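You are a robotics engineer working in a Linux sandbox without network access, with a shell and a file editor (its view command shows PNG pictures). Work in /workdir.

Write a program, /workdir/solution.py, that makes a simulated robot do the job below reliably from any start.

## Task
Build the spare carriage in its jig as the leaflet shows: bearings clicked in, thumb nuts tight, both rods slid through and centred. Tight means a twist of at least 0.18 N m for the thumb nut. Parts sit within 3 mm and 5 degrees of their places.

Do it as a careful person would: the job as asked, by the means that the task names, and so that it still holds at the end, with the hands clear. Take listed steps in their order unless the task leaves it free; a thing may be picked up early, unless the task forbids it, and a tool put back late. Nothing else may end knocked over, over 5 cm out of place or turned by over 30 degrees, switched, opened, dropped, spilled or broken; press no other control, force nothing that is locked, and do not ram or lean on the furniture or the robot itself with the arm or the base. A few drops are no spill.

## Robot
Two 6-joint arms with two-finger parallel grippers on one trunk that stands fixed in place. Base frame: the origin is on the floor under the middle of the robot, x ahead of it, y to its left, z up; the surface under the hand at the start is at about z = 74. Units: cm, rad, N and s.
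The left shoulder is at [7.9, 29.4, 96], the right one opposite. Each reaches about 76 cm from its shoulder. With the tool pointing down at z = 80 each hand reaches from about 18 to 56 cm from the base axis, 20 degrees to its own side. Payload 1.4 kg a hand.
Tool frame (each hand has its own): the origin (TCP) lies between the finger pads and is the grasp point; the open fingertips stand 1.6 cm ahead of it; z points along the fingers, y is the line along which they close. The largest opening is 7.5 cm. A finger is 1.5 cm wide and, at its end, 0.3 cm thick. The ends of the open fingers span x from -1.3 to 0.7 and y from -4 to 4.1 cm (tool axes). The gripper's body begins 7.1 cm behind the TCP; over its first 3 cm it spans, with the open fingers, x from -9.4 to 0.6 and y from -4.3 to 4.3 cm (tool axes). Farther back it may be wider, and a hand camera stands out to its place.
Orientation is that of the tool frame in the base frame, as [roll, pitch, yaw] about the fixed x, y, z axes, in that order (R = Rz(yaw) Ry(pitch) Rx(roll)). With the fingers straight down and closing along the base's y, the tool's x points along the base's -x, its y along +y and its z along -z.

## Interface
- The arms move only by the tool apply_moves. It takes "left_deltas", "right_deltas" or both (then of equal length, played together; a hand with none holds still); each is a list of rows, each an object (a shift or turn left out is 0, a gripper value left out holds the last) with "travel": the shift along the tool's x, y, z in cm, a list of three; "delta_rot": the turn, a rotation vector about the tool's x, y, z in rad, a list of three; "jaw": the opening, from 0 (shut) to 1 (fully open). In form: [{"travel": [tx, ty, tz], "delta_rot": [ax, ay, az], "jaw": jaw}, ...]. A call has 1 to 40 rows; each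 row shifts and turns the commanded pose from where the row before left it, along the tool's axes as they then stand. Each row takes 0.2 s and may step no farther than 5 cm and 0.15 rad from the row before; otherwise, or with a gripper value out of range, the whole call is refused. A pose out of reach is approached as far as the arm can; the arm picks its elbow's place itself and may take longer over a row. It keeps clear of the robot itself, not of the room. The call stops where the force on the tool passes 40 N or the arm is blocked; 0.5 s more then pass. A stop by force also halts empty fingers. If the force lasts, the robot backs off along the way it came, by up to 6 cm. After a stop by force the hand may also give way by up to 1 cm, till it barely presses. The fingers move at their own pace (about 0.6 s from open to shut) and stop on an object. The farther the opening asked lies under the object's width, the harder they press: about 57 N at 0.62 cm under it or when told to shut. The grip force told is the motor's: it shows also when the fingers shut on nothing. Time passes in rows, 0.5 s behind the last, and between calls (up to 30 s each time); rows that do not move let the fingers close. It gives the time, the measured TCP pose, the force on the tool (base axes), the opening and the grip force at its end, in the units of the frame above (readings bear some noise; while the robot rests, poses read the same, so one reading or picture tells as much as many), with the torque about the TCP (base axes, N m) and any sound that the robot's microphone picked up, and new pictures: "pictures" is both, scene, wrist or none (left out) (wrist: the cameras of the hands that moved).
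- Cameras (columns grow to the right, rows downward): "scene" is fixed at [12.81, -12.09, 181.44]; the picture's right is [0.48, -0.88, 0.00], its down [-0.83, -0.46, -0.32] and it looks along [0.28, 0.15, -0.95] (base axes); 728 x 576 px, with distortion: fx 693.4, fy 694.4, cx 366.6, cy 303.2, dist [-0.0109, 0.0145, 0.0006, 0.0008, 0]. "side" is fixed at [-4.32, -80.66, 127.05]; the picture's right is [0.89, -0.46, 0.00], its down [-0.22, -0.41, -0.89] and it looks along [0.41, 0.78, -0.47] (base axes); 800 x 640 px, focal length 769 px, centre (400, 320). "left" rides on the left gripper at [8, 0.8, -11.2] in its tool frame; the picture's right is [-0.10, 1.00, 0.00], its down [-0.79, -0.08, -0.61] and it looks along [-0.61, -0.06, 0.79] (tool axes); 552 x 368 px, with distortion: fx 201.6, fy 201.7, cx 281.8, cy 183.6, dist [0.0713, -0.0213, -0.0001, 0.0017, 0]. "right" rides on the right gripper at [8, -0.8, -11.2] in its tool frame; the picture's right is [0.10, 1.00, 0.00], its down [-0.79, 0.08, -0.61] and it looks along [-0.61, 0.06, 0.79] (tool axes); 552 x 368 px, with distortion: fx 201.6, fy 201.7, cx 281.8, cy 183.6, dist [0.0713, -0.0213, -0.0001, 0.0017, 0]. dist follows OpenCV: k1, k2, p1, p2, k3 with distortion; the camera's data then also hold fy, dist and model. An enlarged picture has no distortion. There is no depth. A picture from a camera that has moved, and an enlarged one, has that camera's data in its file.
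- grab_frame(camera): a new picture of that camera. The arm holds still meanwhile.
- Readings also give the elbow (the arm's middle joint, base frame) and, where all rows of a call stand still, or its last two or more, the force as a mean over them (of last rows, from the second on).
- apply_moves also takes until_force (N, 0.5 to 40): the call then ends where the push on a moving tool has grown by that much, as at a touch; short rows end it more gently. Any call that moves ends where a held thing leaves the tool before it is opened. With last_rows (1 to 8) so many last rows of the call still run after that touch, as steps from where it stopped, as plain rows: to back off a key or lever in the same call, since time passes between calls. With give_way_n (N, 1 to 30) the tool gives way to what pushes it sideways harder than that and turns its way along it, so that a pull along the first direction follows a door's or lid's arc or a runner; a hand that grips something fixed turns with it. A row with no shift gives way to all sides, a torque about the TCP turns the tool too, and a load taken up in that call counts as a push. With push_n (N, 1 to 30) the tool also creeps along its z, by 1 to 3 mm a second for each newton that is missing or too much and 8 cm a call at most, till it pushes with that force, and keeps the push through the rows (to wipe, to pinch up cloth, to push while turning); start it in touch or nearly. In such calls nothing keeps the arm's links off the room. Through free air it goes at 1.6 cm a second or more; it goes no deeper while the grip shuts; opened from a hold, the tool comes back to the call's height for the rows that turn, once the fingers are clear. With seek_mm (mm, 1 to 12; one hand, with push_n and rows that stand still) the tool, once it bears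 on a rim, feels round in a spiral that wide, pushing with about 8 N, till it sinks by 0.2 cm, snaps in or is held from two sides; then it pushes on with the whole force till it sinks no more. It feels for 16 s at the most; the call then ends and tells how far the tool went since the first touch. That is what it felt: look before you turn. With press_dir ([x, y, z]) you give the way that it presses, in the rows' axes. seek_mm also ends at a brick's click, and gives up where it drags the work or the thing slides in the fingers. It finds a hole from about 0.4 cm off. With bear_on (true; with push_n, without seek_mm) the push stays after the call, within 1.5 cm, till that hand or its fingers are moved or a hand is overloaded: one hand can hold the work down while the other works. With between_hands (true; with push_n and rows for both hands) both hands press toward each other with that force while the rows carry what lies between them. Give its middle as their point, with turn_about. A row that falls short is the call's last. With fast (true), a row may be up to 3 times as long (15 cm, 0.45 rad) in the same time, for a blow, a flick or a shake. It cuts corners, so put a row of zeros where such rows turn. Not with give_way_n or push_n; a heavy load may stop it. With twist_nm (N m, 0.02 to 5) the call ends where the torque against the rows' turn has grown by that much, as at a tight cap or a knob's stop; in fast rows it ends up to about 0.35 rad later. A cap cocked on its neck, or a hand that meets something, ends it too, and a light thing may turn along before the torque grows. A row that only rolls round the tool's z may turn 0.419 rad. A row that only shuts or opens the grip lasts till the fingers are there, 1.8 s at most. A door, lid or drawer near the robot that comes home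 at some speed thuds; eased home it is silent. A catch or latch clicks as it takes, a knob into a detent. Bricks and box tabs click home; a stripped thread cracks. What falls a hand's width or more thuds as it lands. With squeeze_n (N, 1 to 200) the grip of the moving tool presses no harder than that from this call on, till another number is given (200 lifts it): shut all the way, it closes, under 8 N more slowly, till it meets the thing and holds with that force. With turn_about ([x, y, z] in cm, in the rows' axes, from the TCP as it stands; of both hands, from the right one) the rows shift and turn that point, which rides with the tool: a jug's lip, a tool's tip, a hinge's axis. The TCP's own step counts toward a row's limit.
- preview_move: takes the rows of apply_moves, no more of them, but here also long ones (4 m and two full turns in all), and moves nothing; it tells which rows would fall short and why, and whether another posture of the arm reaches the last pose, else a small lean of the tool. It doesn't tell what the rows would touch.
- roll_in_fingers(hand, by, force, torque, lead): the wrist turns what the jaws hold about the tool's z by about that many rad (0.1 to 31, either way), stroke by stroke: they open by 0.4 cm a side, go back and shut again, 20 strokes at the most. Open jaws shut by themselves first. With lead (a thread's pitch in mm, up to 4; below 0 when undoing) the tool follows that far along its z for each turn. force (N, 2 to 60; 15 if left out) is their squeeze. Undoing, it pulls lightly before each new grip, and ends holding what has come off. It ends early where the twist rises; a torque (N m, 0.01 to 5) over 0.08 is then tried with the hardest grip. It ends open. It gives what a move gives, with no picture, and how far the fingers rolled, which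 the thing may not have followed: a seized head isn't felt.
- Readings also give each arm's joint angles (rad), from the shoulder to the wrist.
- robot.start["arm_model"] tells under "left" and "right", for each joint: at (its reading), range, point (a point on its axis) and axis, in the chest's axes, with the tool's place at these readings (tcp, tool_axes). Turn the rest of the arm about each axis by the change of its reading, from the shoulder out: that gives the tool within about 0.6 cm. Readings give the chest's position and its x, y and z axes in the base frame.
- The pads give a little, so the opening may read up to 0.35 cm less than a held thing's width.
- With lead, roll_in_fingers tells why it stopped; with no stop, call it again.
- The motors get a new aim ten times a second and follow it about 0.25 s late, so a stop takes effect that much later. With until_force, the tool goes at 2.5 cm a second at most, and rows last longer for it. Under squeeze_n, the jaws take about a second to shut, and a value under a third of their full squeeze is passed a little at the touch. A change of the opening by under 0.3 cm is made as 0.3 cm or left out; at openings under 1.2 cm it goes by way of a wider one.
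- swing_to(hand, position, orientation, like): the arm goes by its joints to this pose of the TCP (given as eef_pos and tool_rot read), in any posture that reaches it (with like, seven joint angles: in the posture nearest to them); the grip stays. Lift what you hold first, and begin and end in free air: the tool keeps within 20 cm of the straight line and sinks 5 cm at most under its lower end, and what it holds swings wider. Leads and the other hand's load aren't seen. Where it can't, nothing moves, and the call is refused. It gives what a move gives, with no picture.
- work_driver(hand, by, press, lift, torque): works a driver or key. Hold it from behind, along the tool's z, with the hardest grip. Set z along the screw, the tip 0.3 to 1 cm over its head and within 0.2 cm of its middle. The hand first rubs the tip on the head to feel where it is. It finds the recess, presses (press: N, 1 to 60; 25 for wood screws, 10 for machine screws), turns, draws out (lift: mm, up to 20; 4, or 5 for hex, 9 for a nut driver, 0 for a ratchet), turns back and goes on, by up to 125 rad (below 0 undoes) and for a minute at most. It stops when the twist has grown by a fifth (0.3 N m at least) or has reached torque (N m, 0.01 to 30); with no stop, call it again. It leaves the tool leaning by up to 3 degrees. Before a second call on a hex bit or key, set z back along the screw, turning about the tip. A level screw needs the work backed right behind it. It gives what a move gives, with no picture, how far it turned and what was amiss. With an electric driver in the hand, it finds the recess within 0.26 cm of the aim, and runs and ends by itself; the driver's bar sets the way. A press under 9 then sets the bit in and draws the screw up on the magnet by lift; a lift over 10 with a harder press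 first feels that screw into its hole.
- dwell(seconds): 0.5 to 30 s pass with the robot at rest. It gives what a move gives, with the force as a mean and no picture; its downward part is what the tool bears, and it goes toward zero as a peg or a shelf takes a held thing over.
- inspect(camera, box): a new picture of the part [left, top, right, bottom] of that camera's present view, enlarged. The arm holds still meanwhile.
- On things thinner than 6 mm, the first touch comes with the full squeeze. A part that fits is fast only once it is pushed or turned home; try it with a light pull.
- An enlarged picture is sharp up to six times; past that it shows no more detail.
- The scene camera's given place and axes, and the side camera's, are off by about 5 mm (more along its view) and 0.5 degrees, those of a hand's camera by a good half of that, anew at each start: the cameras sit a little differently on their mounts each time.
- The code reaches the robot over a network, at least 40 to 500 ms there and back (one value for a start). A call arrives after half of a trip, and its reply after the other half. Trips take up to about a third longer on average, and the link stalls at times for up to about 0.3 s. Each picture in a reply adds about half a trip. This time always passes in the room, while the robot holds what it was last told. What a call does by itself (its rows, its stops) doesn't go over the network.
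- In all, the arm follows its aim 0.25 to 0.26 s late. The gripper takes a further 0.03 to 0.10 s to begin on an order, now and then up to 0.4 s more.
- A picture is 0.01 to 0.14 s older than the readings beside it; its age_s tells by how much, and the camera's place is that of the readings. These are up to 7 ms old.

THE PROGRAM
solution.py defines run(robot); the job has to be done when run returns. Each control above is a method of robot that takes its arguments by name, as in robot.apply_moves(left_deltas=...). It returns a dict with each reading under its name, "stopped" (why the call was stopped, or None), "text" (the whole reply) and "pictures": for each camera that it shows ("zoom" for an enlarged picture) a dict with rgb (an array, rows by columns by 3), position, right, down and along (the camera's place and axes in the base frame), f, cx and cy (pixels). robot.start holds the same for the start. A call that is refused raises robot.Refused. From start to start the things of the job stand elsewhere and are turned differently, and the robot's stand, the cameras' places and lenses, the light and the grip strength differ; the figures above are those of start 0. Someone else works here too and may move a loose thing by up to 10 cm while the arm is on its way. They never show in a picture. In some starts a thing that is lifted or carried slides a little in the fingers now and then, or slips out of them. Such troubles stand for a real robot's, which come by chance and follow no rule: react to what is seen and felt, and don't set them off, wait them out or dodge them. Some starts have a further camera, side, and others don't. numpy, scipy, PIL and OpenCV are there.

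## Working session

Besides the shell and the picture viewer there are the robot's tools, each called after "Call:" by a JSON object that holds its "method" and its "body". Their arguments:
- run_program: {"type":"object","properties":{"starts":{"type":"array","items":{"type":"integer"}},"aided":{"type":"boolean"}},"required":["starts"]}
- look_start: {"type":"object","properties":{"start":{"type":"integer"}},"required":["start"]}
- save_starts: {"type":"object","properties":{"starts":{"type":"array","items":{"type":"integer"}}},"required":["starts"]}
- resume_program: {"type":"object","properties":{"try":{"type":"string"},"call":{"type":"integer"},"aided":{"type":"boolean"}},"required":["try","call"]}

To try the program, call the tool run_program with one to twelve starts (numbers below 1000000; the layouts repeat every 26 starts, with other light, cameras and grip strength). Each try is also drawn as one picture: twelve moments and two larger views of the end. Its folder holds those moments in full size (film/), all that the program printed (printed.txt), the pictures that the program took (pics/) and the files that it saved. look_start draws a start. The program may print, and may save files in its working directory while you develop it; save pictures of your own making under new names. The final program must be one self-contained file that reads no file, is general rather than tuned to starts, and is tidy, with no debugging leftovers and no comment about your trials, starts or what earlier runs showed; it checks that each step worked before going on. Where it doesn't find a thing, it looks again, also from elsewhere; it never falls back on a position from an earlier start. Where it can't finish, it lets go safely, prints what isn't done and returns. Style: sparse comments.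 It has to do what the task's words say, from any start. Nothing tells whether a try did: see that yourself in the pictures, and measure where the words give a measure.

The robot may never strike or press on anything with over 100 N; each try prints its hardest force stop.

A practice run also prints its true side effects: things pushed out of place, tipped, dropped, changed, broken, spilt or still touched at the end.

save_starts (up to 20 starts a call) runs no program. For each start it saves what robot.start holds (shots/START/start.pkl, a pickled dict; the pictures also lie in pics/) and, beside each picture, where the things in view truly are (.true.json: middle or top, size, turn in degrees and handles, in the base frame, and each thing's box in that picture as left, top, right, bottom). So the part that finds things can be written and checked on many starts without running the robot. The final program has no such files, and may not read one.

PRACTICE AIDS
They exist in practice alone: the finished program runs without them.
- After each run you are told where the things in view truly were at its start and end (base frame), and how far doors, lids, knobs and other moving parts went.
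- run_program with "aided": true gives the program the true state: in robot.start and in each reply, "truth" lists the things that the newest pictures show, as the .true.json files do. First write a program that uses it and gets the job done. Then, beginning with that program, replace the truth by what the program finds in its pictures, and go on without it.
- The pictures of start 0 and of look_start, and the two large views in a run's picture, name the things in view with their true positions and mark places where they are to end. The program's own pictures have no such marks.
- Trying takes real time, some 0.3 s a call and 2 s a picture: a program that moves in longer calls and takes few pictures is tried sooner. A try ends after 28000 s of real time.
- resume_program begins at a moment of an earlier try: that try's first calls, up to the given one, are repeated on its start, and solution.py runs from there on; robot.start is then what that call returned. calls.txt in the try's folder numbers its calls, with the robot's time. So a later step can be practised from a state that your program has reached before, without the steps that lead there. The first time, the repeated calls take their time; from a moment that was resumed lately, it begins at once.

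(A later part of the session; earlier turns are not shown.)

```bash
cd /workdir; cat src/g_bench.py
```

```text
# ---------------------------------------------------------------- moving about and looking

TILES = ([20, 0, 296, 184], [256, 0, 532, 184])
# Poses to look from, for the left arm and mirrored for the right: x, y, z, heading, tilt.
VIEWS = [(30, 35, 100, 0, 0), (30, 12, 100, -15, 0), (52, 22, 102, -5, 20)]
MORE_VIEWS = [(40, 42, 100, 15, 10), (42, 4, 98, -30, 15), (24, 24, 97, -10, -5), (55, 36, 102, 8, 25)]
JIG_VIEWS = [(44, 10, 98, 0, 10), (44, -4, 98, -15, 20), (36, 18, 99, 0, 0), (52, 16, 100, 0, 20)]
PARKED = (26, 48, 98, 35, 5)


def footprint(centre, radius, height=1.0):
    return np.vstack([ring(radius, z, 12) for z in (-height, height)]) + centre


class Bench:
    """The two arms, and what is known of the things on the table."""

    def __init__(self, robot):
        self.arms = self.right, self.left = Arm(robot, "right"), Arm(robot, "left")
        self.things = [Thing(PLATFORM, Pose(p=TABLE * UP))]
        self.jig = self.table = self.busy = None
        self.failures = []

    def room(self, *without):
        return Room([t for t in self.things if t not in without])

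    def loose(self, *kinds):
        return [t for t in self.things if t.kind in kinds and not t.mounted]

    def lacking(self, kind):
        return COUNTS[kind] - sum(t.kind is kind and t.mounted for t in self.things)

    def failed(self, thing):
        return sum(norm((p - thing.pose.p)[:2]) < 1.5 for p in self.failures)

    def likeliest(self, kind):
        """The loose things of a kind that are most to be believed in."""
        return sorted(self.loose(kind), key=lambda t: 0.25 * self.failed(t) - t.merit)[:self.lacking(kind)]

    def prune(self, keep=None):
        """Forgets doubtful parts beyond the number that there must be."""
        for kind in SMALL:
            sure = self.likeliest(kind) + [keep]
            self.things = [t for t in self.things if t not in self.loose(kind) or t in sure or t.merit > 1.45]

    def raised(self, arm, q, height):
        J = arm.kin.jacobian(q)
        out = unit((arm.pose(q).p - arm.kin.base) * (1, 1, 0))
        step = np.linalg.solve(np.array([out @ J[:3, 1:3], J[2, 1:3]]) + [[0, -6], [0, 0]], [-0.3 * height, height])
        return np.clip(q + np.r_[0, step, 0, 0, 0], LIMITS[:, 0] + 0.04, LIMITS[:, 1] - 0.04)

    def travel(self, arm, pose, jaw=None):
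        """Goes to a pose in free air, rising on the way as far as is needed to clear things."""
        if self.busy is not arm:
            if self.busy:
                self.park(self.busy)
            arm.resume()
        self.busy = arm
        if norm(pose.p - arm.pose().p) > 12:
            arm.trim = Pose()
        room, start, goal = self.room(arm.held), arm.links(), arm.solve(arm.reachable(pose))[0]
        width = max(arm.width, jaw or 0)

        def clearance(q):
            tool = arm.pose(q)
            load = room.distance((tool @ arm.hold)(arm.held.kind.points)) if arm.held else 9
            return min(room.clearance(arm, tool, width), load)

        enough, routes = min(2.0, 0.8 * clearance(start), 0.8 * clearance(goal)), []
        for height in (0, 3, 6, 10, 15):
            stops = [start, self.raised(arm, start, height), self.raised(arm, goal, height), goal] if height else [start, goal]
            least = min(clearance(q) for a, b in zip(stops, stops[1:]) for q in arm.sweep(a, b, 1.5))
            routes.append((least, [q for a, b in zip(stops, stops[1:]) for q in arm.sweep(a, b)]))
            if least >= enough:
                break
        if jaw is not None:
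            arm.jaw = min(jaw, OPENING)
        note('travel', arm.side, pose.p, 'rise', height, 'least', float(best(routes)[0]))  #DBG
        arm.glide(best(routes)[1], rest=2)

    def visit(self, arm, view, jaw=None):
        x, y, z, heading, tilt = view
        pose = Pose(tool_axes(arm.sign * heading * RAD, tilt * RAD), [x, arm.sign * y, z])
        while arm.solve(pose)[1] < 0.2 and pose.p[2] > 92:
            pose = pose.moved(-UP)
        self.travel(arm, pose, jaw)

    def park(self, arm):
        self.visit(arm, PARKED)
        self.busy = None

    def rise(self, arm, height, step=1.5):
        here = arm.pose()
        while height > 1 and arm.solve(here.moved(height * UP))[1] < 0.03:
            height -= 1
        arm.move(here.moved(height * UP), step, free=False)

    def assembly(self):
        """The carriage as far as it is built."""
        return PLATE + [s.placed(self.jig.inv() @ t.pose) for t in self.things if t.mounted for s in t.kind.solids]

    def occluders(self, arm, pic):
        return [pic.hand] + ([(arm.held.kind.solids, arm.eye.inv() @ arm.hold)] if arm.held else [])

    def sight(self, arm, pics=None):
        """Fits the jig in a picture, and corrects the arm's model by it."""
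        pics = pics or [arm.look_at(self.jig(footprint(-UP, 11)))]
        pose, _, spread = arm.expect(self.jig)
        doubt, solids, others = math.sqrt(max(np.linalg.eigvalsh(spread[:2, :2]))), STAND + self.assembly(), self.occluders(arm, pics[0])
        span = int(np.clip(pics[0].f / max(pose.p[2], 5) * (2.5 * doubt + 0.6), 12, 120))
        start = slide(pics[0], solids, pose, others, span, turns=np.arange(-2, 3) * 0.035 if doubt > 1 else (0.0,))
        firm = np.linalg.inv(4 * spread + np.linalg.inv(stiffness(0.5, 0.015)))
        fit = Fit(pics, solids, start, firm, others, prior=pose, reaches=(10, 7, 4, 2.5))
        note('sight', arm.side, 'doubt', doubt, 'sup', fit.support, fit.count, twist(pose, fit.pose) * [1, 1, 1, 57, 57, 57]); snap('sight', fit, pics)  #DBG
        if fit.support < 0.6 or fit.count < 100:
            return False
        arm.learn(self.jig, fit)
        arm.anchor(self.jig, fit.pose)
        return True

    def glimpse(self, arm, pic):
        """Corrects the hand's place by a part of the jig that a picture happens to show."""
        pose, scale = pic.pose.inv() @ self.jig, pic.f / norm(self.jig.p - pic.pose.p)
        fit = Fit([pic], STAND + self.assembly(), pose, stiffness(vec(0.4, 0.4, 0.15), 0.002, pic.pose.R.T), [pic.hand],
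                  reaches=(0.6 * scale, 0.25 * scale, 5, 2.5))
        note('glimpse', fit.support, fit.count, twist(self.jig, pic.pose @ fit.pose)[:3]); snap('glimpse', fit, [pic])  #DBG
        if fit.support > 0.6 and fit.count > 80:
            arm.anchor(self.jig, fit.pose)
            pic.pose = arm.camera()

    def locate_jig(self):
        arm = self.right
        for view in JIG_VIEWS:
            self.visit(arm, view, 0.0)
            pic = arm.look([115, 0, 437, 215])
            fit = find_jig(pic)
            note('jig', fit.support, fit.count); snap('jig', fit, [pic])  #DBG
            if fit.support > 0.62 and fit.count > 150:
                seen = pic.pose @ fit.pose
                self.jig = Pose(rot(wrap(math.atan2(seen.R[1, 0], seen.R[0, 0]), math.pi) * UP), vec(*seen.p[:2], DECK))
                if seen.R[:, 0] @ self.jig.R[:, 0] < 0:
                    fit.pose = fit.pose @ Pose(rot(math.pi * UP))
                arm.learn(self.jig, fit)
                self.things += [Thing(HOLDER, self.jig), Thing(CARRIAGE, self.jig)]
                return
        raise Stuck("the jig was not found")

    def calibrate(self, arm):
        """Looks at the jig from several sides, to learn how the arm's readings err."""
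        out = unit((self.jig.p - arm.kin.base) * (1, 1, 0))
        seen = 0
        for turn, tilt, height, aside in ((0, 15, 18, 0), (35, 20, 13, 0), (-35, 30, 9, 0), (0, 45, 8, 0),
                                          (-20, 10, 12, 14), (20, 25, 16, 6), (0, 30, 14, -4), (-15, 20, 18, 4)):
            pose = Pose(tool_axes(math.atan2(out[1], out[0]) + arm.sign * turn * RAD, tilt * RAD),
                        self.jig.p + height * UP - 0.6 * height * math.tan(tilt * RAD) * out + vec(-1, arm.sign * aside, 0))
            for _ in range(10):
                if arm.solve(pose)[1] > 0.5:
                    self.travel(arm, pose)
                    seen += self.sight(arm)
                    break
                pose = pose.moved(-2 * out)
            if seen == 5:
                return
        if seen < 3:
            raise Stuck("the " + arm.side + " hand's camera did not find the jig")

    def scan(self, arm, views):
        pics = []
        for view in views:
            self.visit(arm, view, 0.0)
            pics += [arm.look(tile) for tile in TILES]
        return pics

    def survey(self):
        for arm in self.arms:
            if not arm.find_fingers():
                self.visit(arm, VIEWS[0])
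                arm.find_fingers()
        self.park(self.left)
        self.locate_jig()
        pics = []
        for arm in self.arms:
            self.calibrate(arm)
            pics += self.scan(arm, VIEWS[::-1])
        if not self.find_fixtures(pics):
            pics += self.scan(self.left, MORE_VIEWS) + self.scan(self.right, MORE_VIEWS)
            if not self.find_fixtures(pics):
                raise Stuck("the cover or the rods were not found")
        self.list_parts(pics)

    def find_fixtures(self, pics):
        self.table = find_table(pics)
        found = [Thing(HOLDER, self.jig)]
        for kind, z, hx, hy in ((BOARD, 0.8, 7, 10), (COVER_REST, 1.9, 2.5, 6.2), (ROD_REST, 0.8, 4, 6)):
            merit, pose = find_slab(pics, TABLE + z, hx, hy, found)
            found.append(Thing(kind, pose.moved(-z * UP), merit))
        merit, pose = find_leaflet(pics)
        found.append(Thing(LEAFLET, pose, merit))
        _, board, cover_rest, rod_rest, leaflet = found
        note('fixtures', [(t.kind.name, round(float(t.merit), 2), t.pose.p[:2]) for t in found])  #DBG
        if min(cover_rest.merit, rod_rest.merit) < 0.65:
            return False
        self.things += [t for t in found[1:] if t.merit > 0.5] + [Thing(COVER, cover_rest.pose.moved(1.65 * UP), 2)]
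        self.things += [Thing(ROD, rod_rest.pose @ Pose(ALONG, [x, 0, 2]), 2) for x in (2.2, -2.2)]
        return True

    def list_parts(self, pics):
        sightings = [(t, pic, norm(t.pose.p - pic.pose.p)) for pic in pics for t in PartFinder(pic, self.things, self.table, 0.8).parts()]
        kept = []
        for thing, pic, distance in sorted(sightings, key=lambda s: 0.012 * s[2] - s[0].merit):
            if all(other is pic or norm(thing.pose.p - t.pose.p) > 0.5 + 0.06 * distance for t, other in kept):
                kept.append((thing, pic))
        found = [self.at_rest(t) for t, _ in kept]
        self.things = [t for t in self.things if t not in self.loose(*SMALL)] + found
        self.prune()
        for t in found: note('part', t.kind.name, t.pose.p, t.pose.R[:, 2], float(t.merit))  #DBG

    def list_large(self, pics, kind):
        """Puts down where the cover or the rods may be now: on their rest or on the table."""
        self.things = [t for t in self.things if t not in self.loose(kind)]
        rest = self.loose(COVER_REST if kind is COVER else ROD_REST)[0]
        taken = [t for t in self.things if t.kind not in SMALL and t.kind is not PLATFORM]
        if kind is ROD:
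            merit, pose = find_slab(pics, TABLE + 0.8, 4, 6, [t for t in taken if t is not rest])
            rest.pose = pose.moved(-0.8 * UP) if merit > 0.65 else rest.pose
            self.things += [Thing(ROD, rest.pose @ Pose(ALONG, [x, 0, 2]), 0.5) for x in (2.2, -2.2)]
            merit, pose = find_rod(pics, self.table, taken)
            self.things += [Thing(ROD, pose, 1 + merit)] * bool(merit > 0.35)
        else:
            merit, pose = find_slab(pics, TABLE + 0.5, 2.5, 6.2, taken)
            self.things.append(Thing(COVER, pose.moved(-0.25 * UP) if merit > 0.65 else rest.pose.moved(1.65 * UP), 2))
        note('large', kind.name, float(merit), pose.p, pose.R[:, 1])  #DBG

    def at_rest(self, part):
        """Sets a fitted part upright or level, and on what is under it, where it is nearly so."""
        axis = part.pose.R[:, 2]
        if abs(axis[2]) > 0.997 or abs(axis[2]) < 0.07:
            resting = unit(axis * ((0, 0, 1) if abs(axis[2]) > 0.5 else (1, 1, 0)))
            part.pose, axis = part.pose.turned(swing(axis, resting)), resting
        lift = floor_at(self.things, part.pose.p) + part.kind.extent(axis) - part.pose.p[2]
        part.pose = part.pose.moved(lift * (lift > -0.55) * UP)
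        return part

    def group(self, thing):
        """The thing, with the rest that it lies on and whatever else lies there."""
        for rest in self.loose(COVER_REST, ROD_REST):
            load = [t for t in self.loose(COVER, ROD) if t.pose.p[2] > TABLE + 1.5 and covered(t.pose.p, [rest], 0)]
            if thing in load:
                return [rest] + load
        return [thing]

    def refit(self, pic, thing, reach):
        """Corrects the place of a flat or long thing; gives by how much it is seen too high, or None."""
        group, centre = self.group(thing), thing.pose.p
        placed = lambda things: [s.placed(thing.pose.inv() @ t.pose) for t in things for s in t.kind.solids]
        solids, rest = placed(group), placed(t for t in group if t is not thing)
        firm = stiffness(vec(reach, reach, 0.25), vec(0.008, 0.008, 0.08), pic.pose.R.T)
        pose, scale, fits = pic.pose.inv() @ thing.pose, pic.f / norm(centre - pic.pose.p), []
        for yaw in (None, 0, 0.035, -0.035, 0.07, -0.07):
            start = pose if yaw is None else slide(pic, solids, pic.pose.inv() @ thing.pose.turned(yaw * UP), [pic.hand], int(reach * scale))
            fits.append(Fit([pic], solids, start, firm, [pic.hand], (max(0.3 * scale, 6), max(0.12 * scale, 4), 3, 2.5), pose))
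            if fits[-1].support > 0.8:
                break
        fit = max(fits, key=lambda f: f.support)
        own = Fit([pic], thing.kind.solids, fit.pose, stiffness(0.05, 0.005), [pic.hand, (rest, fit.pose)], (4, 2.5))
        seen = pic.pose @ fit.pose
        note('refit', thing.kind.name, np.array([f.support for f in fits]), fit.count, 'own', own.support, own.count, twist(thing.pose, seen) * [1, 1, 1, 57, 57, 57]); snap('refit', fit, [pic])  #DBG
        if fit.support < 0.4 or own.support < 0.5 or own.count < 30:
            return None
        yaw = twist(thing.pose, seen)[5]
        for t in group:
            t.pose = t.pose.turned(yaw * UP, centre).moved((seen.p - centre) * (1, 1, 0))
        return seen.p[2] - centre[2]

    def look_around(self, arm, centre, radius):
        """Brings the parts near a place up to date; gives those that were seen."""
        pic = arm.look_at(footprint(centre, radius))
        if norm(centre - self.jig.p) < 14:
            self.glimpse(arm, pic)
        for thing in self.loose(BOARD, COVER):
            if np.linalg.norm(thing.pose(thing.kind.points) - centre, axis=1).min() < 5:
                self.refit(pic, thing, 1.2)
        finder = PartFinder(pic, self.things, self.table)
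        found = [self.at_rest(t) for t in finder.parts() if norm(t.pose.p - centre) < 2 * radius]
        for thing in self.loose(*SMALL):
            if finder.shows(thing.pose.p) and norm(thing.pose.p - centre) < radius or any(
                    norm(thing.pose.p - t.pose.p) < 1.6 for t in found):
                self.things.remove(thing)
        self.things += found
        for t in found: note('  seen', t.kind.name, t.pose.p, t.pose.R[:, 2], np.round(t.info, 2)); snap('seen', t.fit, [pic])  #DBG
        return found

    def measure(self, arm, thing, enough=0.5):
        """Fits a loose thing in a close picture; its size tells how high the hand is."""
        kind = thing.kind
        if kind not in SMALL:
            high = self.refit(arm.look_at(thing.pose(1.2 * kind.points)), thing, 1.5)
            arm.trim = arm.trim.moved(-(high or 0) * UP)
            return high is not None
        pic = arm.look_at(footprint(thing.pose.p, 2.0), kind.zoom)
        pose, others = pic.pose.inv() @ thing.pose, [pic.hand]
        if covered(thing.pose.p, self.loose(CARRIAGE), 0.5):
            others.append((self.assembly(), pic.pose.inv() @ self.jig))
        scale = pic.f / norm(pose.p)
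        reaches = (max(0.2 * scale, 6), max(0.08 * scale, 4), 3, 2.5)
        starts = pose, slide(pic, kind.solids, pose, others, int(0.8 * scale))
        fit = max((Fit([pic], kind.solids, start, stiffness(0.4, 0.12), others, reaches) for start in starts), key=lambda f: f.support)
        seen = pic.pose @ fit.pose
        note('measure', kind.name, fit.support, fit.count, seen.p - thing.pose.p, seen.R[:, 2]); snap('measure', fit, [pic])  #DBG
        if fit.support < enough or fit.count < 30:
            return False
        thing.pose = seen
        arm.trim = arm.trim.moved(self.at_rest(thing).pose.p - seen.p)
        return True

    def measure_held(self, arm, pics=None):
        """Fits the held thing between the fingers."""
        kind, tool = arm.held.kind, arm.eye.inv()
        pics = pics or [arm.look_at((arm.pose() @ arm.hold)(kind.points * 1.15), kind.zoom)]
        pitch = 0.15 if kind in SMALL else 0.04
        firm, scale = stiffness(vec(0.2, 0.05, 0.2), vec(0.03, pitch, 0.03), tool.R), pics[0].f / 14
        reaches, fits = (max(0.15 * scale, 6), max(0.06 * scale, 4), 3, 2.5), []
        turns = (0,) if kind is BEARING and abs(arm.hold.R[1, 2]) > 0.9 else (0, 2 * pitch, -2 * pitch)
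        for turn, x, z in itertools.product(turns, (0, -0.35, 0.35), (0, 0.35, -0.3)):
            start = tool @ arm.hold.moved([x, 0, z]).turned([0, turn, 0])
            fits.append(Fit(pics, kind.solids, start, firm, [pics[0].hand], reaches))
            if fits[0].support > 0.6 or fits[-1].support > 0.8:
                break
        fit = max(fits, key=lambda f: f.support * min(f.count, 60) + 5 * (f is fits[0]))
        if kind is ROD:
            shift, clearness = rod_end(pics, fit.pose, [pics[0].hand], -1, 1.6)
            note('  rear', float(shift), float(clearness))  #DBG
            if clearness > 10 and abs(shift) > 0.1:
                fit = Fit(pics, kind.solids, fit.pose @ Pose(p=shift * UP), firm, [pics[0].hand], reaches)
        note('held', kind.name, fit.support, fit.count, len(fits), twist(arm.hold, arm.eye @ fit.pose) * [1, 1, 1, 57, 57, 57], 'w', float(arm.width)); snap('held', fit, pics)  #DBG
        if fit.support > 0.45 and fit.count > 25:
            arm.hold = arm.eye @ fit.pose
        return fit.support > 0.45 and fit.count > 25

    def seen_at(self, arm, kind, seat, heights):
        """The pose in which a thing that was let go is seen at or over its seat, or None."""
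        pic = arm.look_at(seat(kind.points * 1.3) + np.mean(heights) * UP, kind.zoom)
        others, scale = [pic.hand, (self.assembly(), pic.pose.inv() @ self.jig)], pic.f / norm(seat.p - pic.pose.p)
        firm = stiffness(vec(0.1, 0.1, 0.3), 0.05, pic.pose.R.T)
        fits = [Fit([pic], kind.solids, pic.pose.inv() @ seat.moved(h * UP), firm, others, (0.2 * scale, 0.1 * scale, 3, 2.5))
                for h in heights]
        fit = max(fits, key=lambda f: f.support * min(f.count, 60) + 4 * (f is fits[0]))
        note('seen at', kind.name, np.array([f.support for f in fits]), fit.count, twist(seat, pic.pose @ fit.pose) * [1, 1, 1, 57, 57, 57]); snap('seated', fit, [pic])  #DBG
        return pic.pose @ fit.pose if fit.support > 0.6 and fit.count > 30 else None
```

```bash
cd /workdir; cat src/h_fetch.py src/f_plan.py
```

```text
# ---------------------------------------------------------------- fetching things

# How far from its seat a part first meets its guide, and how hard it is held (N).
ENTRY = {BEARING: 0.6, IDLER: 1.6, SPACER: 3.6, COVER: 1.6, NUT: 1.1, ROD: 14.8}
SQUEEZE = {BEARING: 200, IDLER: 25, SPACER: 25, COVER: 40, NUT: 40, ROD: 200}
ROD_SHORT = 6.2      # a rod is let go so far before its seat, and taken anew by its end


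def stations(kind, seat):
    """The poses through which the hand has to take a part at its seat, each with the lift needed there."""
    if kind is ROD:
        return [(seat @ Pose(p=-back * UP), 2) for back in (ROD_SHORT, 11, ENTRY[ROD] + 1.5)]
    if kind is NUT:
        return [(seat.moved(0.6 * UP).turned(turn * UP), 2) for turn in (0, -0.9)]
    return [(seat.moved((0 if kind is BEARING else 0.3) * UP), ENTRY[kind] + 1.2)]


def leaning(kind, axis, rods):
    """For a thing set down with this axis: how far from rest it is, and how far from how it is needed."""
    upright, flat = math.acos(min(1, abs(axis[2]))), math.asin(min(1, abs(axis[2])))
    if kind is BEARING:
        skew = math.acos(min(1, abs(unit(axis * (1, 1, 0)) @ rods)))
        return flat / 32, skew + 2 * (skew > 40 * RAD)
    if kind is NUT and (axis[2] < 0 or upright > 45 * RAD):
        return flat / 15, 4.0
    return {ROD: flat / 4, COVER: upright / 10, SPACER: upright / 22}.get(kind, upright / 32), 0.0


class Fetcher(Bench):
    def placing(self, arm, room, kind, hold, width, place, margin=0.12):
        """The best of the poses in which a thing held so can be brought to its place."""
        choices, back, clear = [], hold.inv(), 0.04 if kind is BEARING else CLEAR
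        for seat in seatings(kind, place):
            if (seat.R @ back.R)[2, 2] < -0.5:
                eases = []
                for station, lift in stations(kind, seat):
                    eases.append(room.ease(arm, station @ back, (width + 0.65, width), clear, lift, margin))
                    if eases[-1] is None:
                        break
                else:
                    choices.append((min(eases), seat))
        return best(choices)

    def free_spots(self, room, kind, place):
        """Bare places on the table, handy for the arm that is nearest to the place."""
        base = min((arm.kin.base for arm in self.arms), key=lambda b: norm(b - place.p))
        points = grid(TABLE + 0.8, 1.5, (24, -46, 62, 46)).reshape(-1, 3)
        flat = spatial.cKDTree(room.points[room.points[:, 2] < TABLE + 8, :2])
        free = np.minimum(flat.query(points[:, :2])[0], inset(self.table, points) - 2) * (room.slabs.distance(points - 0.5 * UP) > 0)
        free -= {COVER: 4.5, ROD: 5.5}.get(kind, 0)
        merit = 0.4 * np.minimum(free, 5) - 0.05 * np.abs(np.linalg.norm((points - base)[:, :2], axis=1) - 46)
        merit -= 0.02 * np.abs(points[:, 1] - 0.3 * base[1])
        spots = []
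        for i in np.argsort(-merit):
            if free[i] > 2.6 and len(spots) < 12 and all(norm(points[i] - p) > 5 for _, p in spots):
                spots.append((merit[i], points[i]))
        return spots

    def staging(self, arm, room, kind, hold, width, spots, lenience=1.0):
        """The best way to set a thing down so that it comes to rest as it is needed."""
        attitudes = []
        for yaw, tilt in itertools.product(np.arange(24) * 15 * RAD, TILTS):
            R = tool_axes(yaw, tilt)
            lean, amiss = leaning(kind, R @ hold.R[:, 2], self.jig.R[:, 1])
            depth = -np.min(hold(kind.points) @ R[2] - R[2] @ hold.p)
            fingers = min(R[2] @ (vec(x, 0, 1.49) - hold.p) for x in (FRONT, -0.65))
            drop = max(0.03, 0.15 - fingers - depth)
            if lean < lenience * RAD and drop < 0.6 * lenience:
                attitudes.append((1.7 * lean / RAD + amiss + 2 * drop, R, depth + drop))
        found = None
        for cost, R, height in sorted(attitudes, key=lambda a: a[0]):
            for merit, spot in spots:
                if found and 1.6 + merit - cost < found[0]:
                    break
                tool = Pose(R, vec(*spot[:2], TABLE + height) - R @ hold.p)
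                ease = room.ease(arm, tool, (width + 1.0,))
                if ease is not None and (not found or ease + merit - cost > found[0]):
                    points = (tool @ hold)(kind.points)
                    if room.tree.query(points)[0].min() > 0.8 and inset(self.table, points).min() > 1:
                        found = ease + merit - cost, tool
        return found

    def choose(self, thing, place, arms, near=None):
        """The best grip: one that serves for the place as well, else one to set the thing down with."""
        room, options = self.room(thing), {}
        for grip in grips(thing):
            for arm in arms:
                ease = room.ease(arm, grip.tool, (grip.span + 0.7, grip.width), lift=3)
                if ease is not None:
                    merit = ease - grip.cost - (0.8 * near.gap(grip.tool)[1] if near else 0)
                    options[arm, grip.key] = best([(merit, arm, grip), options.get((arm, grip.key), (None,))])
        options = sorted(options.values(), key=lambda o: -o[0])
        spots = self.free_spots(room, thing.kind, place)
        for margin in (1.0, 0.45, None, 0.12) if thing.kind in SMALL else (1.0, 0.45, 0.12, None):
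            found = None
            for merit, arm, grip in options:
                if found and merit + (1.3 if margin else 2.8) < found[0]:
                    break
                then = (self.placing(arm, room, thing.kind, grip.hold, grip.width, place, margin) if margin else
                        self.staging(arm, room, thing.kind, grip.hold, grip.width, spots))
                if then and (not found or merit + then[0] > found[0]):
                    found = merit + then[0], arm, grip
            if found:
                note('plan', thing.kind.name, thing.pose.p, thing.pose.R[:, 2], found[1].side, 'margin', margin, 'merit', float(found[0]), 'z', found[2].tool.R[:, 2], 'y', found[2].tool.R[:, 1])  #DBG
                return found
        return None

    def opening(self, arm, thing, grip):
        room = self.room(thing)
        return next((grip.span + more for more in (1.8, 1.4, 1.0) if room.clearance(arm, grip.tool, grip.span + more) > 0.25),
                    grip.span + 0.7)

    def pick(self, thing, place):
        """Takes the thing up; gives the arm that holds it, or None."""
        plan = self.choose(thing, place, self.arms)
        if not plan:
            if thing.kind in SMALL:
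                self.rake(thing)
            return None
        _, arm, grip = plan
        for _ in range(3):
            self.travel(arm, grip.tool.moved(5.5 * UP), grip.span + 1.8)
            thing = self.find_again(arm, thing)
            plan = thing and self.choose(thing, place, [arm], grip.tool)
            if not plan:
                return None
            before, (_, arm, grip) = grip, plan
            shift, turn = before.tool.gap(grip.tool)
            if shift < 2.5 and turn < 0.4:
                break
        else:
            self.travel(arm, grip.tool.moved(4 * UP))
        return arm if self.take(arm, thing, grip) else None

    def take(self, arm, thing, grip):
        arm.jaw = self.opening(arm, thing, grip)
        arm.move(grip.tool.moved(3.0 * UP), 1.5)
        arm.move(grip.tool.moved(2.2 * UP))
        before = thing.pose
        if not self.measure(arm, thing):
            self.rise(arm, 4)
            return False
        tool = grip.tool.moved(thing.pose.p - before.p)
        long = 1 if thing.kind is COVER else 2
        if abs(before.R[2, long]) < 0.9:
            tool = tool.turned(swing(before.R[:, long], thing.pose.R[:, long])[2] * UP, thing.pose.p)
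        arm.move(tool.moved(1.6 * UP))
        arm.settle(tool.moved(1.5 * UP), TIP, 0.12, 3)
        arm.move(tool, 0.5, free=False)
        arm.settle(tool, TIP, 0.15, 2)
        note('at grip', arm.miss(tool, grip.hold.p))  #DBG
        arm.shut(SQUEEZE[thing.kind])
        note('shut', float(arm.width), 'of', float(grip.width))  #DBG
        if not -min(0.6, grip.width / 2) < arm.width - grip.width < 0.15:
            arm.open(grip.span + 1.0)
            self.rise(arm, 5)
            return False
        pitch = rotvec(arm.pose().R.T @ tool.R) * (0, 1, 0)
        arm.held, arm.gripped = thing, arm.width
        arm.hold = Pose(rot(pitch) @ grip.hold.R, arm.pose().inv()(thing.pose.p) * (1, 0, 1))
        self.rise(arm, 4.5, 1.0)
        self.measure_held(arm)
        return True

    def find_again(self, arm, thing):
        """Looks for the thing at its place and then around it; it may have been moved."""
        kind, centre = thing.kind, thing.pose.p
        if kind not in SMALL:
            self.look_around(arm, centre, 7)
            found = thing if self.measure(arm, thing) else None
        else:
            nearest = lambda radius: min((t for t in self.look_around(arm, centre, radius) if t.kind is kind),
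                                         key=lambda t: norm(t.pose.p - centre), default=None)
            found = nearest(5)
            if not found or norm(found.pose.p - centre) > 2.5:
                found = thing if self.measure(arm, thing, 0.62) else nearest(13)
        self.things = [t for t in self.things if t not in (thing, found)] + [found] * bool(found)
        self.prune(found)
        return found

    def raking(self, thing):
        """The best stroke that draws a part to a handier place with the side of the shut fingers."""
        room, choices, centre = self.room(thing), [], thing.pose.p
        points = thing.pose(thing.kind.points)
        top = points[:, 2].max()
        for arm, skew in itertools.product(self.arms, (0, 8, -8, 18, -18, 30, -30, 45, -45)):
            out = rot(skew * RAD * UP) @ unit((centre - arm.kin.base) * (1, 1, 0))
            heading, edge = math.atan2(out[1], out[0]), np.max((points - centre) @ out)
            for length in (3, 4.5, 6):
                track = centre - np.linspace(1, length, 8)[:, None] * out
                free = min(room.tree.query(track)[0].min(), room.slabs.distance(track * (1, 1, 0) + (TABLE + 0.4) * UP).min())
                if free < edge + 0.7:
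                    break
                handy = min(free - edge, 2.5) / 2.5 - 0.25 * max(0, norm((track[-1] - arm.kin.base)[:2]) - 67.5)
                for roll, tilt, beyond in itertools.product((90, -90), range(45, 70, 4), (1.0, 0.6, 0.2, -0.3, -0.8, -1.2)):
                    R = tool_axes(heading, tilt * RAD, roll * RAD)
                    sunk = max(0, beyond) * math.tan((80 - tilt) * RAD)
                    tool = Pose(R, vec(*(centre + (edge + beyond) * out)[:2], top + 0.22 - sunk) - 1.49 * R[:, 2])
                    eases = [room.ease(arm, tool.moved(-back * out), (0.0,), 0.05, 2.5) for back in (0, length)]
                    if None not in eases:
                        choices.append((min(eases) + handy + 1.5 * min(beyond, 0.7) + sunk, arm, tool, -length * out))
        return best(choices)

    def rake(self, thing):
        for _ in range(2):
            plan = self.raking(thing)
            if not plan:
                return
            _, arm, tool, stroke = plan
            self.travel(arm, tool.moved(5 * UP + 0.3 * stroke), 0.0)
            before, thing = thing.pose.p, self.find_again(arm, thing)
            if not thing or norm(thing.pose.p - before) > 3:
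                return
        arm.move(arm.reachable(tool.moved(2 * UP)))
        plan = self.measure(arm, thing) and self.raking(thing)
        if plan and plan[1] is arm:
            _, arm, tool, stroke = plan
            note('rake', thing.kind.name, thing.pose.p, arm.side, tool.R[:, 2], tool.R[:, 0], tool.p + 1.49 * tool.R[:, 2] - thing.pose.p, stroke, 'spare', arm.solve(tool)[1])  #DBG
            arm.move(tool.moved(1.5 * UP))
            arm.settle(tool.moved(1.2 * UP), TIP, 0.12, 3)
            arm.move(tool, 0.4, free=False)
            note('  at', arm.miss(tool, TIP)); arm.look_at(footprint(thing.pose.p, 3))  #DBG
            arm.glide(arm.line(tool, tool.moved(stroke), 0.3), -2.0 * UP, push=True)
            note('  end', arm.miss(tool.moved(stroke), TIP)); arm.look_at(footprint(thing.pose.p + stroke, 5))  #DBG
            arm.press(0 * UP, 2)
            thing.pose = thing.pose.moved(stroke)
        self.rise(arm, 5)

    def let_go(self, arm, more=0.7):
        thing = arm.held
        thing.pose = arm.pose() @ arm.hold
        arm.open(arm.width + more + 0.2)
        return thing

    def lay_down(self, thing):
        """Takes it that a thing has come to rest below where it was."""
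        axis, centre = thing.pose.R[:, 2], thing.pose.p
        if thing.kind is COVER:
            R, height = rot(swing(axis, UP)) @ thing.pose.R, 0.25
        else:
            axis = UP if abs(axis[2]) > 0.7 and thing.kind is not ROD else unit(axis * (1, 1, 0))
            R, height = about(axis), thing.kind.extent(axis)
        thing.pose = Pose(R, vec(*centre[:2], floor_at([t for t in self.things if t is not thing], centre) + height))

    def set_down(self, arm, place):
        kind, room = arm.held.kind, self.room(arm.held)
        spots = self.free_spots(room, kind, place)
        found = self.staging(arm, room, kind, arm.hold, arm.width, spots) or self.staging(arm, room, kind, arm.hold, arm.width, spots, 6)
        if not found:
            raise Stuck("there is no place to set the " + kind.name + " down")
        tool = found[1]
        note('stage', tool.p, (tool @ arm.hold).R[:, 2])  #DBG
        self.travel(arm, tool.moved(4 * UP))
        arm.move(tool.moved(0.8 * UP))
        for depth in (0, 0.25, 0.5):
            arm.move(tool.moved(-depth * UP), 0.4, free=False)
            if arm.miss(tool.moved(-depth * UP), arm.hold.p)[2] < -0.15:
                break
        self.lay_down(self.let_go(arm, 1.0))
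        self.rise(arm, 5)

    def search(self, kind):
        for views in (VIEWS, MORE_VIEWS):
            pics = self.scan(self.left, views) + self.scan(self.right, views)
            if views is VIEWS:
                first = pics
            if kind not in SMALL:
                self.list_large(first + pics * (views is not VIEWS), kind)
            self.list_parts(first + pics * (views is not VIEWS))
            if any(self.failed(t) < 3 for t in self.likeliest(kind)):
                return
        self.failures = []

    def fetch(self, kind, place):
        """Ends with a part of this kind in a hand that can bring it to the place."""
        searches = 0
        for _ in range(16):
            arm = next((a for a in self.arms if a.held), None)
            things = [t for t in self.likeliest(kind) if self.failed(t) < 3]
            if arm:
                found = self.placing(arm, self.room(arm.held), kind, arm.hold, arm.width + 0.1, place)
                if found:
                    return arm, found[1]
                self.set_down(arm, place)
            elif things:
                thing = min(things, key=lambda t: norm(t.pose.p - place.p) + 20 * self.failed(t))
                self.failures.append(thing.pose.p)
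                if self.pick(thing, place):
                    self.failures.pop()
            elif searches < 3:
                searches += 1
                self.search(kind)
        raise Stuck("no " + kind.name + " could be " + ("fetched" if things else "found"))

    def recover(self):
        """After a move was stopped: sees what the hand still holds, and gets clear."""
        arm = self.busy
        arm.read(arm.robot.dwell(seconds=1.0))
        arm.resume()
        thing, arm.held = arm.held, arm.held if arm.holds() else None
        if thing and not arm.held and arm.width > 0.4:
            arm.held, arm.gripped = thing, arm.width
            self.rise(arm, 3, 1.0)
            self.set_down(arm, self.jig)
        elif thing and not arm.held:
            thing.pose = arm.pose() @ arm.hold
            self.lay_down(thing)
        elif not thing and arm.jaw == 0 and arm.width > 0.4:
            arm.open(arm.width + 1.2)
        elif thing and thing.kind is ROD:
            arm.move(arm.reachable(arm.pose().moved(-2.5 * (arm.pose() @ arm.hold).R[:, 2])), 0.5, free=False)
        self.rise(arm, 4, 1.0)
        if arm.held:
            self.measure_held(arm)


# ---------------------------------------------------------------- planning

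TILTS = np.r_[-30:45:5, 44, 47, 50, 52] * RAD
CLEAR = 0.1


class Hull:
    """Several convex solids, each grown by a margin."""

    def __init__(self, solids, margins):
        self.normals = np.vstack([s.normals for s in solids]).T
        self.offsets = np.concatenate([s.offsets + m for s, m in zip(solids, margins)])
        self.starts = np.cumsum([0] + [len(s.offsets) for s in solids[:-1]])

    def distance(self, points):
        return np.maximum.reduceat(points @ self.normals - self.offsets, self.starts, 1).min(1)


class Hand:
    """The gripper with its wrist and camera, for keeping clear of things."""

    def __init__(self, sign, width):
        across = lambda side, y0, y1: Solid(*[[(x, y, z) for x, z in side] for y in (y0, y1)], DARK)
        solids = finger_solids(width)[:4] + [
            across([(0.6, -4.5), (-6.5, -4.5), (-9.5, -5), (-9.5, -6), (0.6, -6)], -width / 2 - 2.4, width / 2 + 2.4),
            prism(oblong(-4.45, 0, 5.05, max(4.3, width / 2 + 2.8)), -8.7, -6, DARK),
            cylinder(2.9, -19, -8.7, DARK, n=8, x=-4.4),
            prism(oblong(-7.5, 0, 6, 3.3), -20, -14, DARK),
            prism(oblong(3, 0.4 * sign, 5, 0.9), -12.9, -11.7, DARK),
            across([(8.9, -11), (10.2, -12.3), (8.6, -13.9), (7, -12.3)], 0.8 * sign - 1.2, 0.8 * sign + 1.2)]
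        margins = [0, 0.1, 0, 0.1, 0.3, 0.4, 0.8, 1.0, 0.4, 0.35]
        self.hull = Hull(solids, margins)
        self.corners = np.vstack([s.corners for s in solids])
        self.margins = np.repeat(margins, [len(s.corners) for s in solids])


hand_of = functools.lru_cache(None)(Hand)


class Room:
    """What the hand has to keep clear of."""

    def __init__(self, things):
        self.points = np.vstack([t.pose(t.kind.points) for t in things])
        slabs = [s.placed(t.pose) for t in things for s in t.kind.slabs]
        self.slabs = Hull(slabs, [0.0] * len(slabs))
        self.tree = spatial.cKDTree(self.points)

    def distance(self, points):
        return min(self.gap(points).min(), self.tree.query(points)[0].min())

    def gap(self, points):
        return np.minimum(points[:, 2] - TABLE, self.slabs.distance(points))

    def clearance(self, arm, tool, width):
        hand = hand_of(arm.sign, round(width, 1))
        least = np.min(self.gap(tool(hand.corners)) - hand.margins)
        if least > 0:
            local = (self.points - tool.p) @ tool.R
            near = (np.abs(local[:, 1]) < 8) & (np.abs(local[:, 0] + 1.5) < 14) & (np.abs(local[:, 2] + 9) < 13)
            least = min(least, hand.hull.distance(local[near]).min(initial=9))
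        return least

    def ease(self, arm, tool, widths, clear=CLEAR, lift=4.0, margin=0.12):
        """How well the arm can take up this pose from above; None if it can't."""
        q, spare = arm.solve(tool)
        if spare < margin or arm.solve(tool.moved(lift * UP))[1] < margin - 0.07:
            return None
        least = 9
        for pose, width in [(tool, w) for w in widths] + [(tool.moved(1.2 * UP), widths[0])]:
            least = min(least, self.clearance(arm, pose, width))
            if least < clear:
                return None
        return (min(least, 0.6) / 0.6 + 0.8 * math.sqrt(min(spare, 2.5) / 2.5) - 0.4 * ramp(q[2], 1.1, 0.65)
                - 0.3 * math.acos(min(1, -tool.R[2, 2])) - 0.1 * abs(q[5]))


class Grip:
    """A way to take a thing: the tool's pose, the thing's pose in the tool, and its width."""

    def __init__(self, tool, hold, width, cost=0.0):
        self.tool, self.hold, self.width, self.cost = tool, hold, width, cost
        self.key = tuple(np.round(np.r_[hold.R[:, 2] * 12, hold.p * 4]).astype(int))


def pinch(R, centre, depth):
    """The tool's pose with its fingers' lowest corner this far below a point between them."""
    anchor = vec(0.5 * np.clip(-R[2, 0] / 0.64, -1, 1), 0, 1.49)
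    lowest = min(R[2] @ vec(x, 0, 1.49) for x in (FRONT, -0.65))
    return Pose(R, vec(*(centre - R @ anchor)[:2], centre[2] - depth - lowest))


def small_grips(part):
    kind, centre, axis = part.kind, part.pose.p, part.pose.R[:, 2]
    upright = abs(axis[2]) > 0.995
    if upright:
        axis = np.sign(axis[2]) * UP
    if kind is not NUT and axis[2] < 0:
        axis = -axis
    below = min(kind.extent(axis), 1.0) - 0.3
    for yaw in (0 if upright else math.atan2(axis[1], axis[0])) + np.arange(36) * 10 * RAD:
        for tilt in TILTS:
            R = tool_axes(yaw, tilt)
            local = R.T @ axis
            skew = math.asin(min(1, abs(local[1])))
            if skew < (12 if abs(axis[2]) > 0.5 else 31) * RAD:
                tool, width, local = pinch(R, centre, below), 2 * kind.radius, unit(local * (1, 0, 1))
            elif skew > 78 * RAD and kind is BEARING:
                tool, width, local, skew = pinch(R, centre, 0.25), 2 * kind.half, vec(0, 1, 0), math.pi / 2 - skew
            else:
                continue
            if kind is not NUT and local[2] > 0:
                local = -local
            grip = Grip(tool, Pose(about(local), tool.inv()(centre)), width, 1.5 * skew)
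            grip.span = width * math.cos(skew) + 2 * (kind.half + kind.radius - width / 2) * math.sin(skew)
            yield grip


def cover_grips(cover):
    for yaw, tilt, roll in itertools.product((90, -90), range(0, 55, 5), (0, 6, -6, 11, -11)):
        R = cover.pose.R @ rot(roll * RAD * vec(0, 1, 0)) @ tool_axes(yaw * RAD, tilt * RAD)
        for y in (0, -1.8, 1.8, -5.2, 5.2):
            depth = min(0.65 + 2.5 * abs(roll) * RAD, cover.pose.p[2] - TABLE - 0.12 - 2.9 * abs(roll) * RAD)
            tool = pinch(R, cover.pose([0, y, 0]), depth)
            grip = Grip(tool, tool.inv() @ cover.pose, 5.0, 0.05 * abs(y) + 0.04 * abs(roll))
            grip.span, grip.key = 5.0, (yaw, tilt, roll, y)
            yield grip


def rod_grips(rod, tilts=(25, 30, 35), lengths=(12.0, 13.5)):
    """Grips that point along the rod, with so much of it standing out ahead."""
    for sign, tilt, lean, ahead in itertools.product((1, -1), tilts, range(-48, 49, 8), lengths):
        axis = sign * rod.pose.R[:, 2]
        R = rot(lean * RAD * axis) @ tool_axes(math.atan2(axis[1], axis[0]), tilt * RAD)
        depth = min(0.9, rod.pose.p[2] - TABLE - 0.12)
        tool = pinch(R, rod.pose.p + (10 - ahead) * axis, depth)
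        tool = tool.moved(R[:, 1] * tool.inv()(rod.pose.p)[1])
        cost = 0.03 * (35 - tilt) + 0.004 * abs(lean) + 0.1 * (ahead - 12)
        grip = Grip(tool, Pose(about(R.T @ axis), tool.inv()(rod.pose.p)), 0.8, cost)
        grip.span, grip.key = 0.8, (tilt, ahead)
        yield grip


def nut_grip(centre, heading, tilt):
    return pinch(tool_axes(heading, tilt), centre, 0.2)


def grips(thing):
    return {COVER: cover_grips, ROD: rod_grips}.get(thing.kind, small_grips)(thing)


def seatings(kind, place):
    """The poses in which a thing fills its place."""
    if kind is COVER:
        return [place, place @ Pose(rot(math.pi * UP))]
    flips = (0,) if kind is NUT else (0, math.pi)
    return [place @ Pose(rot([flip, 0, 0]) @ rot(spin * UP)) for flip in flips for spin in np.arange(0, 360, 6) * RAD]


def best(choices):
    """Of (merit, ...) tuples, the best one that has a merit."""
    return max((c for c in choices if c[0] is not None), key=lambda c: c[0], default=None)
```

```bash
cd /workdir; cat tools/lg.sh; cat exp/short1.py; cat exp/dbg0.py; grep -n "def rod_end" -A32 src/e_find.py; ls runs/021_start3132
```

```text
#!/bin/bash
# lg.sh RUN t0 t1 : the log without clutter
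grep -v "travel\|  seen \|part \|text [a-z]* stops so far: [0-9]*$" runs/$1*/log.txt | awk -v a=${2:-0} -v b=${3:-99999} '$1>=a && $1<=b' | cut -c1-${4:-170}
_main=main
def main(job,extra):
    global STEPS
    k=int(round(job.right.robot.start['left_eef_pos'][0]*100))%4
    STEPS=[STEPS[i] for i in ((8,9,10,11) if k==0 else (0,1,13,2,3,14))]
    note('SUBSET',k)
    _main(job,extra)
_ends=Job.rod_ends
def rod_ends(self,arm,pose,span):
    r=_ends(self,arm,pose,span)
    if span<3 and not getattr(self,'wide',0):
        self.wide=1; note('wide test',_ends(self,arm,pose@Pose(p=-4*UP),8.0))
    return r
Job.rod_ends=rod_ends
import pickle,time,os
np.set_printoptions(precision=2,suppress=True,linewidth=220)
LOG=[];PICS=[];NOW=[0.0,0]
def note(*a):
    LOG.append('%6.0f c%d '%tuple(NOW)+' '.join('%.2f'%x if isinstance(x,float) else str(x) for x in a))
TR=[]
def trace(arm,n):
    r=arm.reply; NOW[0]=r["time"]
    TR.append(dict(t=r['time'],side=arm.side,n=n,q=arm.q.copy(),aim=arm.aim.copy(),way=arm.way.copy(),load=arm.load.copy(),drag=arm.drag.copy(),w=arm.width,g=r[arm.side+'_grasp_force'],F=r[arm.side+'_ft_force'],M=r[arm.side+'_moment'],p=arm.pose().p))
    extra=[l for l in r['text'].split('\n') if not l.startswith(('left_','right_','time','chest','stops so far')) and 'joints allow' not in l]
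    if extra: note('   text',arm.side,' | '.join(extra)[:260])
def keep(arm,pic):
    pic.n=len(PICS)
    PICS.append(dict(t=NOW[0],side=arm.side,rgb=pic.rgb.astype(np.uint8),f=pic.f,c=pic.c,pose=(pic.pose.R,pic.pose.p),links=pic.links,tint=pic.tint,width=arm.width,eye=(arm.eye.R,arm.eye.p),hold=(arm.hold.R,arm.hold.p),held=arm.held and arm.held.kind.name,fits=[]))
def snap(tag,fit,pics):
    for pic in pics:
        PICS[pic.n]['fits'].append(dict(tag=tag,pose=(fit.pose.R,fit.pose.p),support=fit.support,count=fit.count,
            uv=[(o.pic.pixel(fit.pose(o.points)),fit.good[i:i+len(o.points)]) for o,i in zip(fit.outlines,np.cumsum([0]+[len(o.points) for o in fit.outlines])) if o.pic is pic] if fit.count else []))
def dump():
    open('log.txt','w').write('\n'.join(LOG)+'\n'); pickle.dump(dict(pics=PICS,trace=TR),open('log.pkl','wb'))
class Counted:
    def __init__(s,r): s.r=r; s.start=r.start; s.Refused=r.Refused
    def __getattr__(s,n):
        def f(*a,**k):
            NOW[1]+=1; return getattr(s.r,n)(*a,**k)
        return f
def plain(x,job):
    if isinstance(x,Pose): return ('Pose',x.R,x.p)
    if isinstance(x,Thing): return ('Thing',job.things.index(x))
    if isinstance(x,Arm): return ('Arm',x.side)
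    if isinstance(x,Solid): return ('Solid',x.__dict__)
    return x
def unplain(x,job):
    if isinstance(x,tuple) and x and isinstance(x[0],str):
        if x[0]=='Pose': return Pose(x[1],x[2])
        if x[0]=='Thing': return job.things[x[1]]
        if x[0]=='Arm': return getattr(job,x[1])
        if x[0]=='Solid': s=Solid.__new__(Solid); s.__dict__.update(x[1]); return s
    return x
STATES={}
def checkpoint(job,tag,**k):
    note('CHECKPOINT',tag,'call',NOW[1])
    STATES[NOW[1]]=copy.deepcopy(dict(tag=tag,t=NOW[0],extra={a:plain(b,job) for a,b in k.items()},things=[(t.kind.name,t.pose.R,t.pose.p,t.merit,t.mounted) for t in job.things],
        job={a:plain(b,job) for a,b in job.__dict__.items() if a not in('things','arms','left','right')},
        arms=[{a:plain(b,job) for a,b in arm.__dict__.items() if a not in('robot','kin','reply')}|{'base':arm.kin.base} for arm in job.arms]))
    STATES[NOW[1]]['arms']=[a|{'lens':{k:(v if k!='rgb' else np.zeros((368,552,0))) for k,v in a['lens'].items()}} for a in STATES[NOW[1]]['arms']]
    pickle.dump(STATES,open('states.pkl','wb'))
def restore(robot,S):
    job=Job.__new__(Job); K={k.name:k for k in globals().values() if isinstance(k,Kind)}; job.things=[]
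    for n,R,p,m,mo in S['things']:
        t=Thing(K[n],Pose(R,p),m); t.mounted=mo; job.things.append(t)
    job.arms=job.right,job.left=Arm.__new__(Arm),Arm.__new__(Arm)
    for arm,d in zip(job.arms,S['arms']):
        arm.__dict__.update({a:unplain(b,job) for a,b in d.items()}); arm.robot=robot; arm.kin=Kinematics(arm.side,d['base'])
    job.failures=[]; job.__dict__.update({a:unplain(b,job) for a,b in S['job'].items()})
    return job,{a:unplain(b,job) for a,b in S['extra'].items()}
RESUME=None
def run(robot):
    import traceback
    robot=Counted(robot)
    try:
        if RESUME:
            job,extra=restore(robot,RESUME[1]); NOW[:]=RESUME[1]['t'],RESUME[0]
        else: job,extra=Job(robot),{}
        main(job,extra)
    except Exception:
        note(traceback.format_exc()); print(traceback.format_exc().strip().split('\n')[-1],'at %.0f s'%NOW[0])
    finally: dump()
def main(job,extra):
    if not job.jig: job.survey()
    if RESUME:
        job.busy and job.busy.resume()
    for kind,pose in STEPS:
        place=job.jig@pose
        if not any(t.mounted and t.kind is kind and norm(t.pose.p-place.p)<1 for t in job.things):
            if 'thing' in extra:
                th=extra.pop('thing')
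                if {BEARING: job.click, NUT: job.screw_down, ROD: job.centre}.get(kind, job.check)(th,place): th.pose,th.mounted=place,True; continue
            checkpoint(job,kind.name); job.mount(kind,place)
    checkpoint(job,'end'); job.park(job.busy); print('done at %.0f s'%NOW[0])
170:def rod_end(pics, pose, others, end, span):
171-    """How far along the axis one end of a rod is seen from where it should be, and how clearly."""
172-    shifts, steps = np.arange(-span, span + 0.01, 0.04), vec(-1, 0, 1)
173-    score = -6 * np.abs(shifts) / span
174-    for pic in pics:
175-        def strength(outline, points):
176-            uv = pic.pixel(pose(points))
177-            return (ramp(outline.response(uv, steps, 1.0).max(1), 3, 14) - 0.4) * pic.inside(uv, 3)
178-
179-        sides = Outline(pic, [cylinder(0.4, end * (10 - span), end * (10 + span), STEEL, n=16)], pose, others)
180-        sides.keep(np.abs(end * sides.points[:, 2] - 10) < span - 0.01)
181-        if len(sides.points):
182-            score += (end * (sides.points[:, 2] - shifts[:, None]) < 10) @ strength(sides, sides.points)
183-        rim = Outline(pic, ROD.solids, pose, others, 2.0, margin=-100)
184-        rim.keep(end * rim.points[:, 2] > 9.85)
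185-        if len(rim.points):
186-            score += [np.sum(strength(rim, rim.points + s * UP) - strength(rim, rim.points * (0.4, 0.4, 1) + s * UP))
187-                      for s in shifts]
188-    shift = shifts[score.argmax()]
189-    return shift, score.max() - score[np.abs(shifts - shift) > 0.35].max()
190-
191-
192-def attitudes(kind):
193-    """The directions in which a loose part's axis may point."""
194-    rings = [(0, 1), (28, 6), (58, 10)] + ([(90, 12), (180, 1)] if kind is NUT else [(90, 24)])
195-    return [math.cos(tilt * RAD) * UP + math.sin(tilt * RAD) * level(2 * math.pi * k / n)
196-            for tilt, n in rings for k in range(n // 2 if n == 24 else n)]
197-
198-
199-def floor_at(things, point):
200-    """The height of what a part at this place rests on."""
201-    tops = [TABLE]
202-    for t in things:
calls.txt
film
film.png
log.pkl
log.txt
pics
printed.txt
solution.py
states.pkl
```

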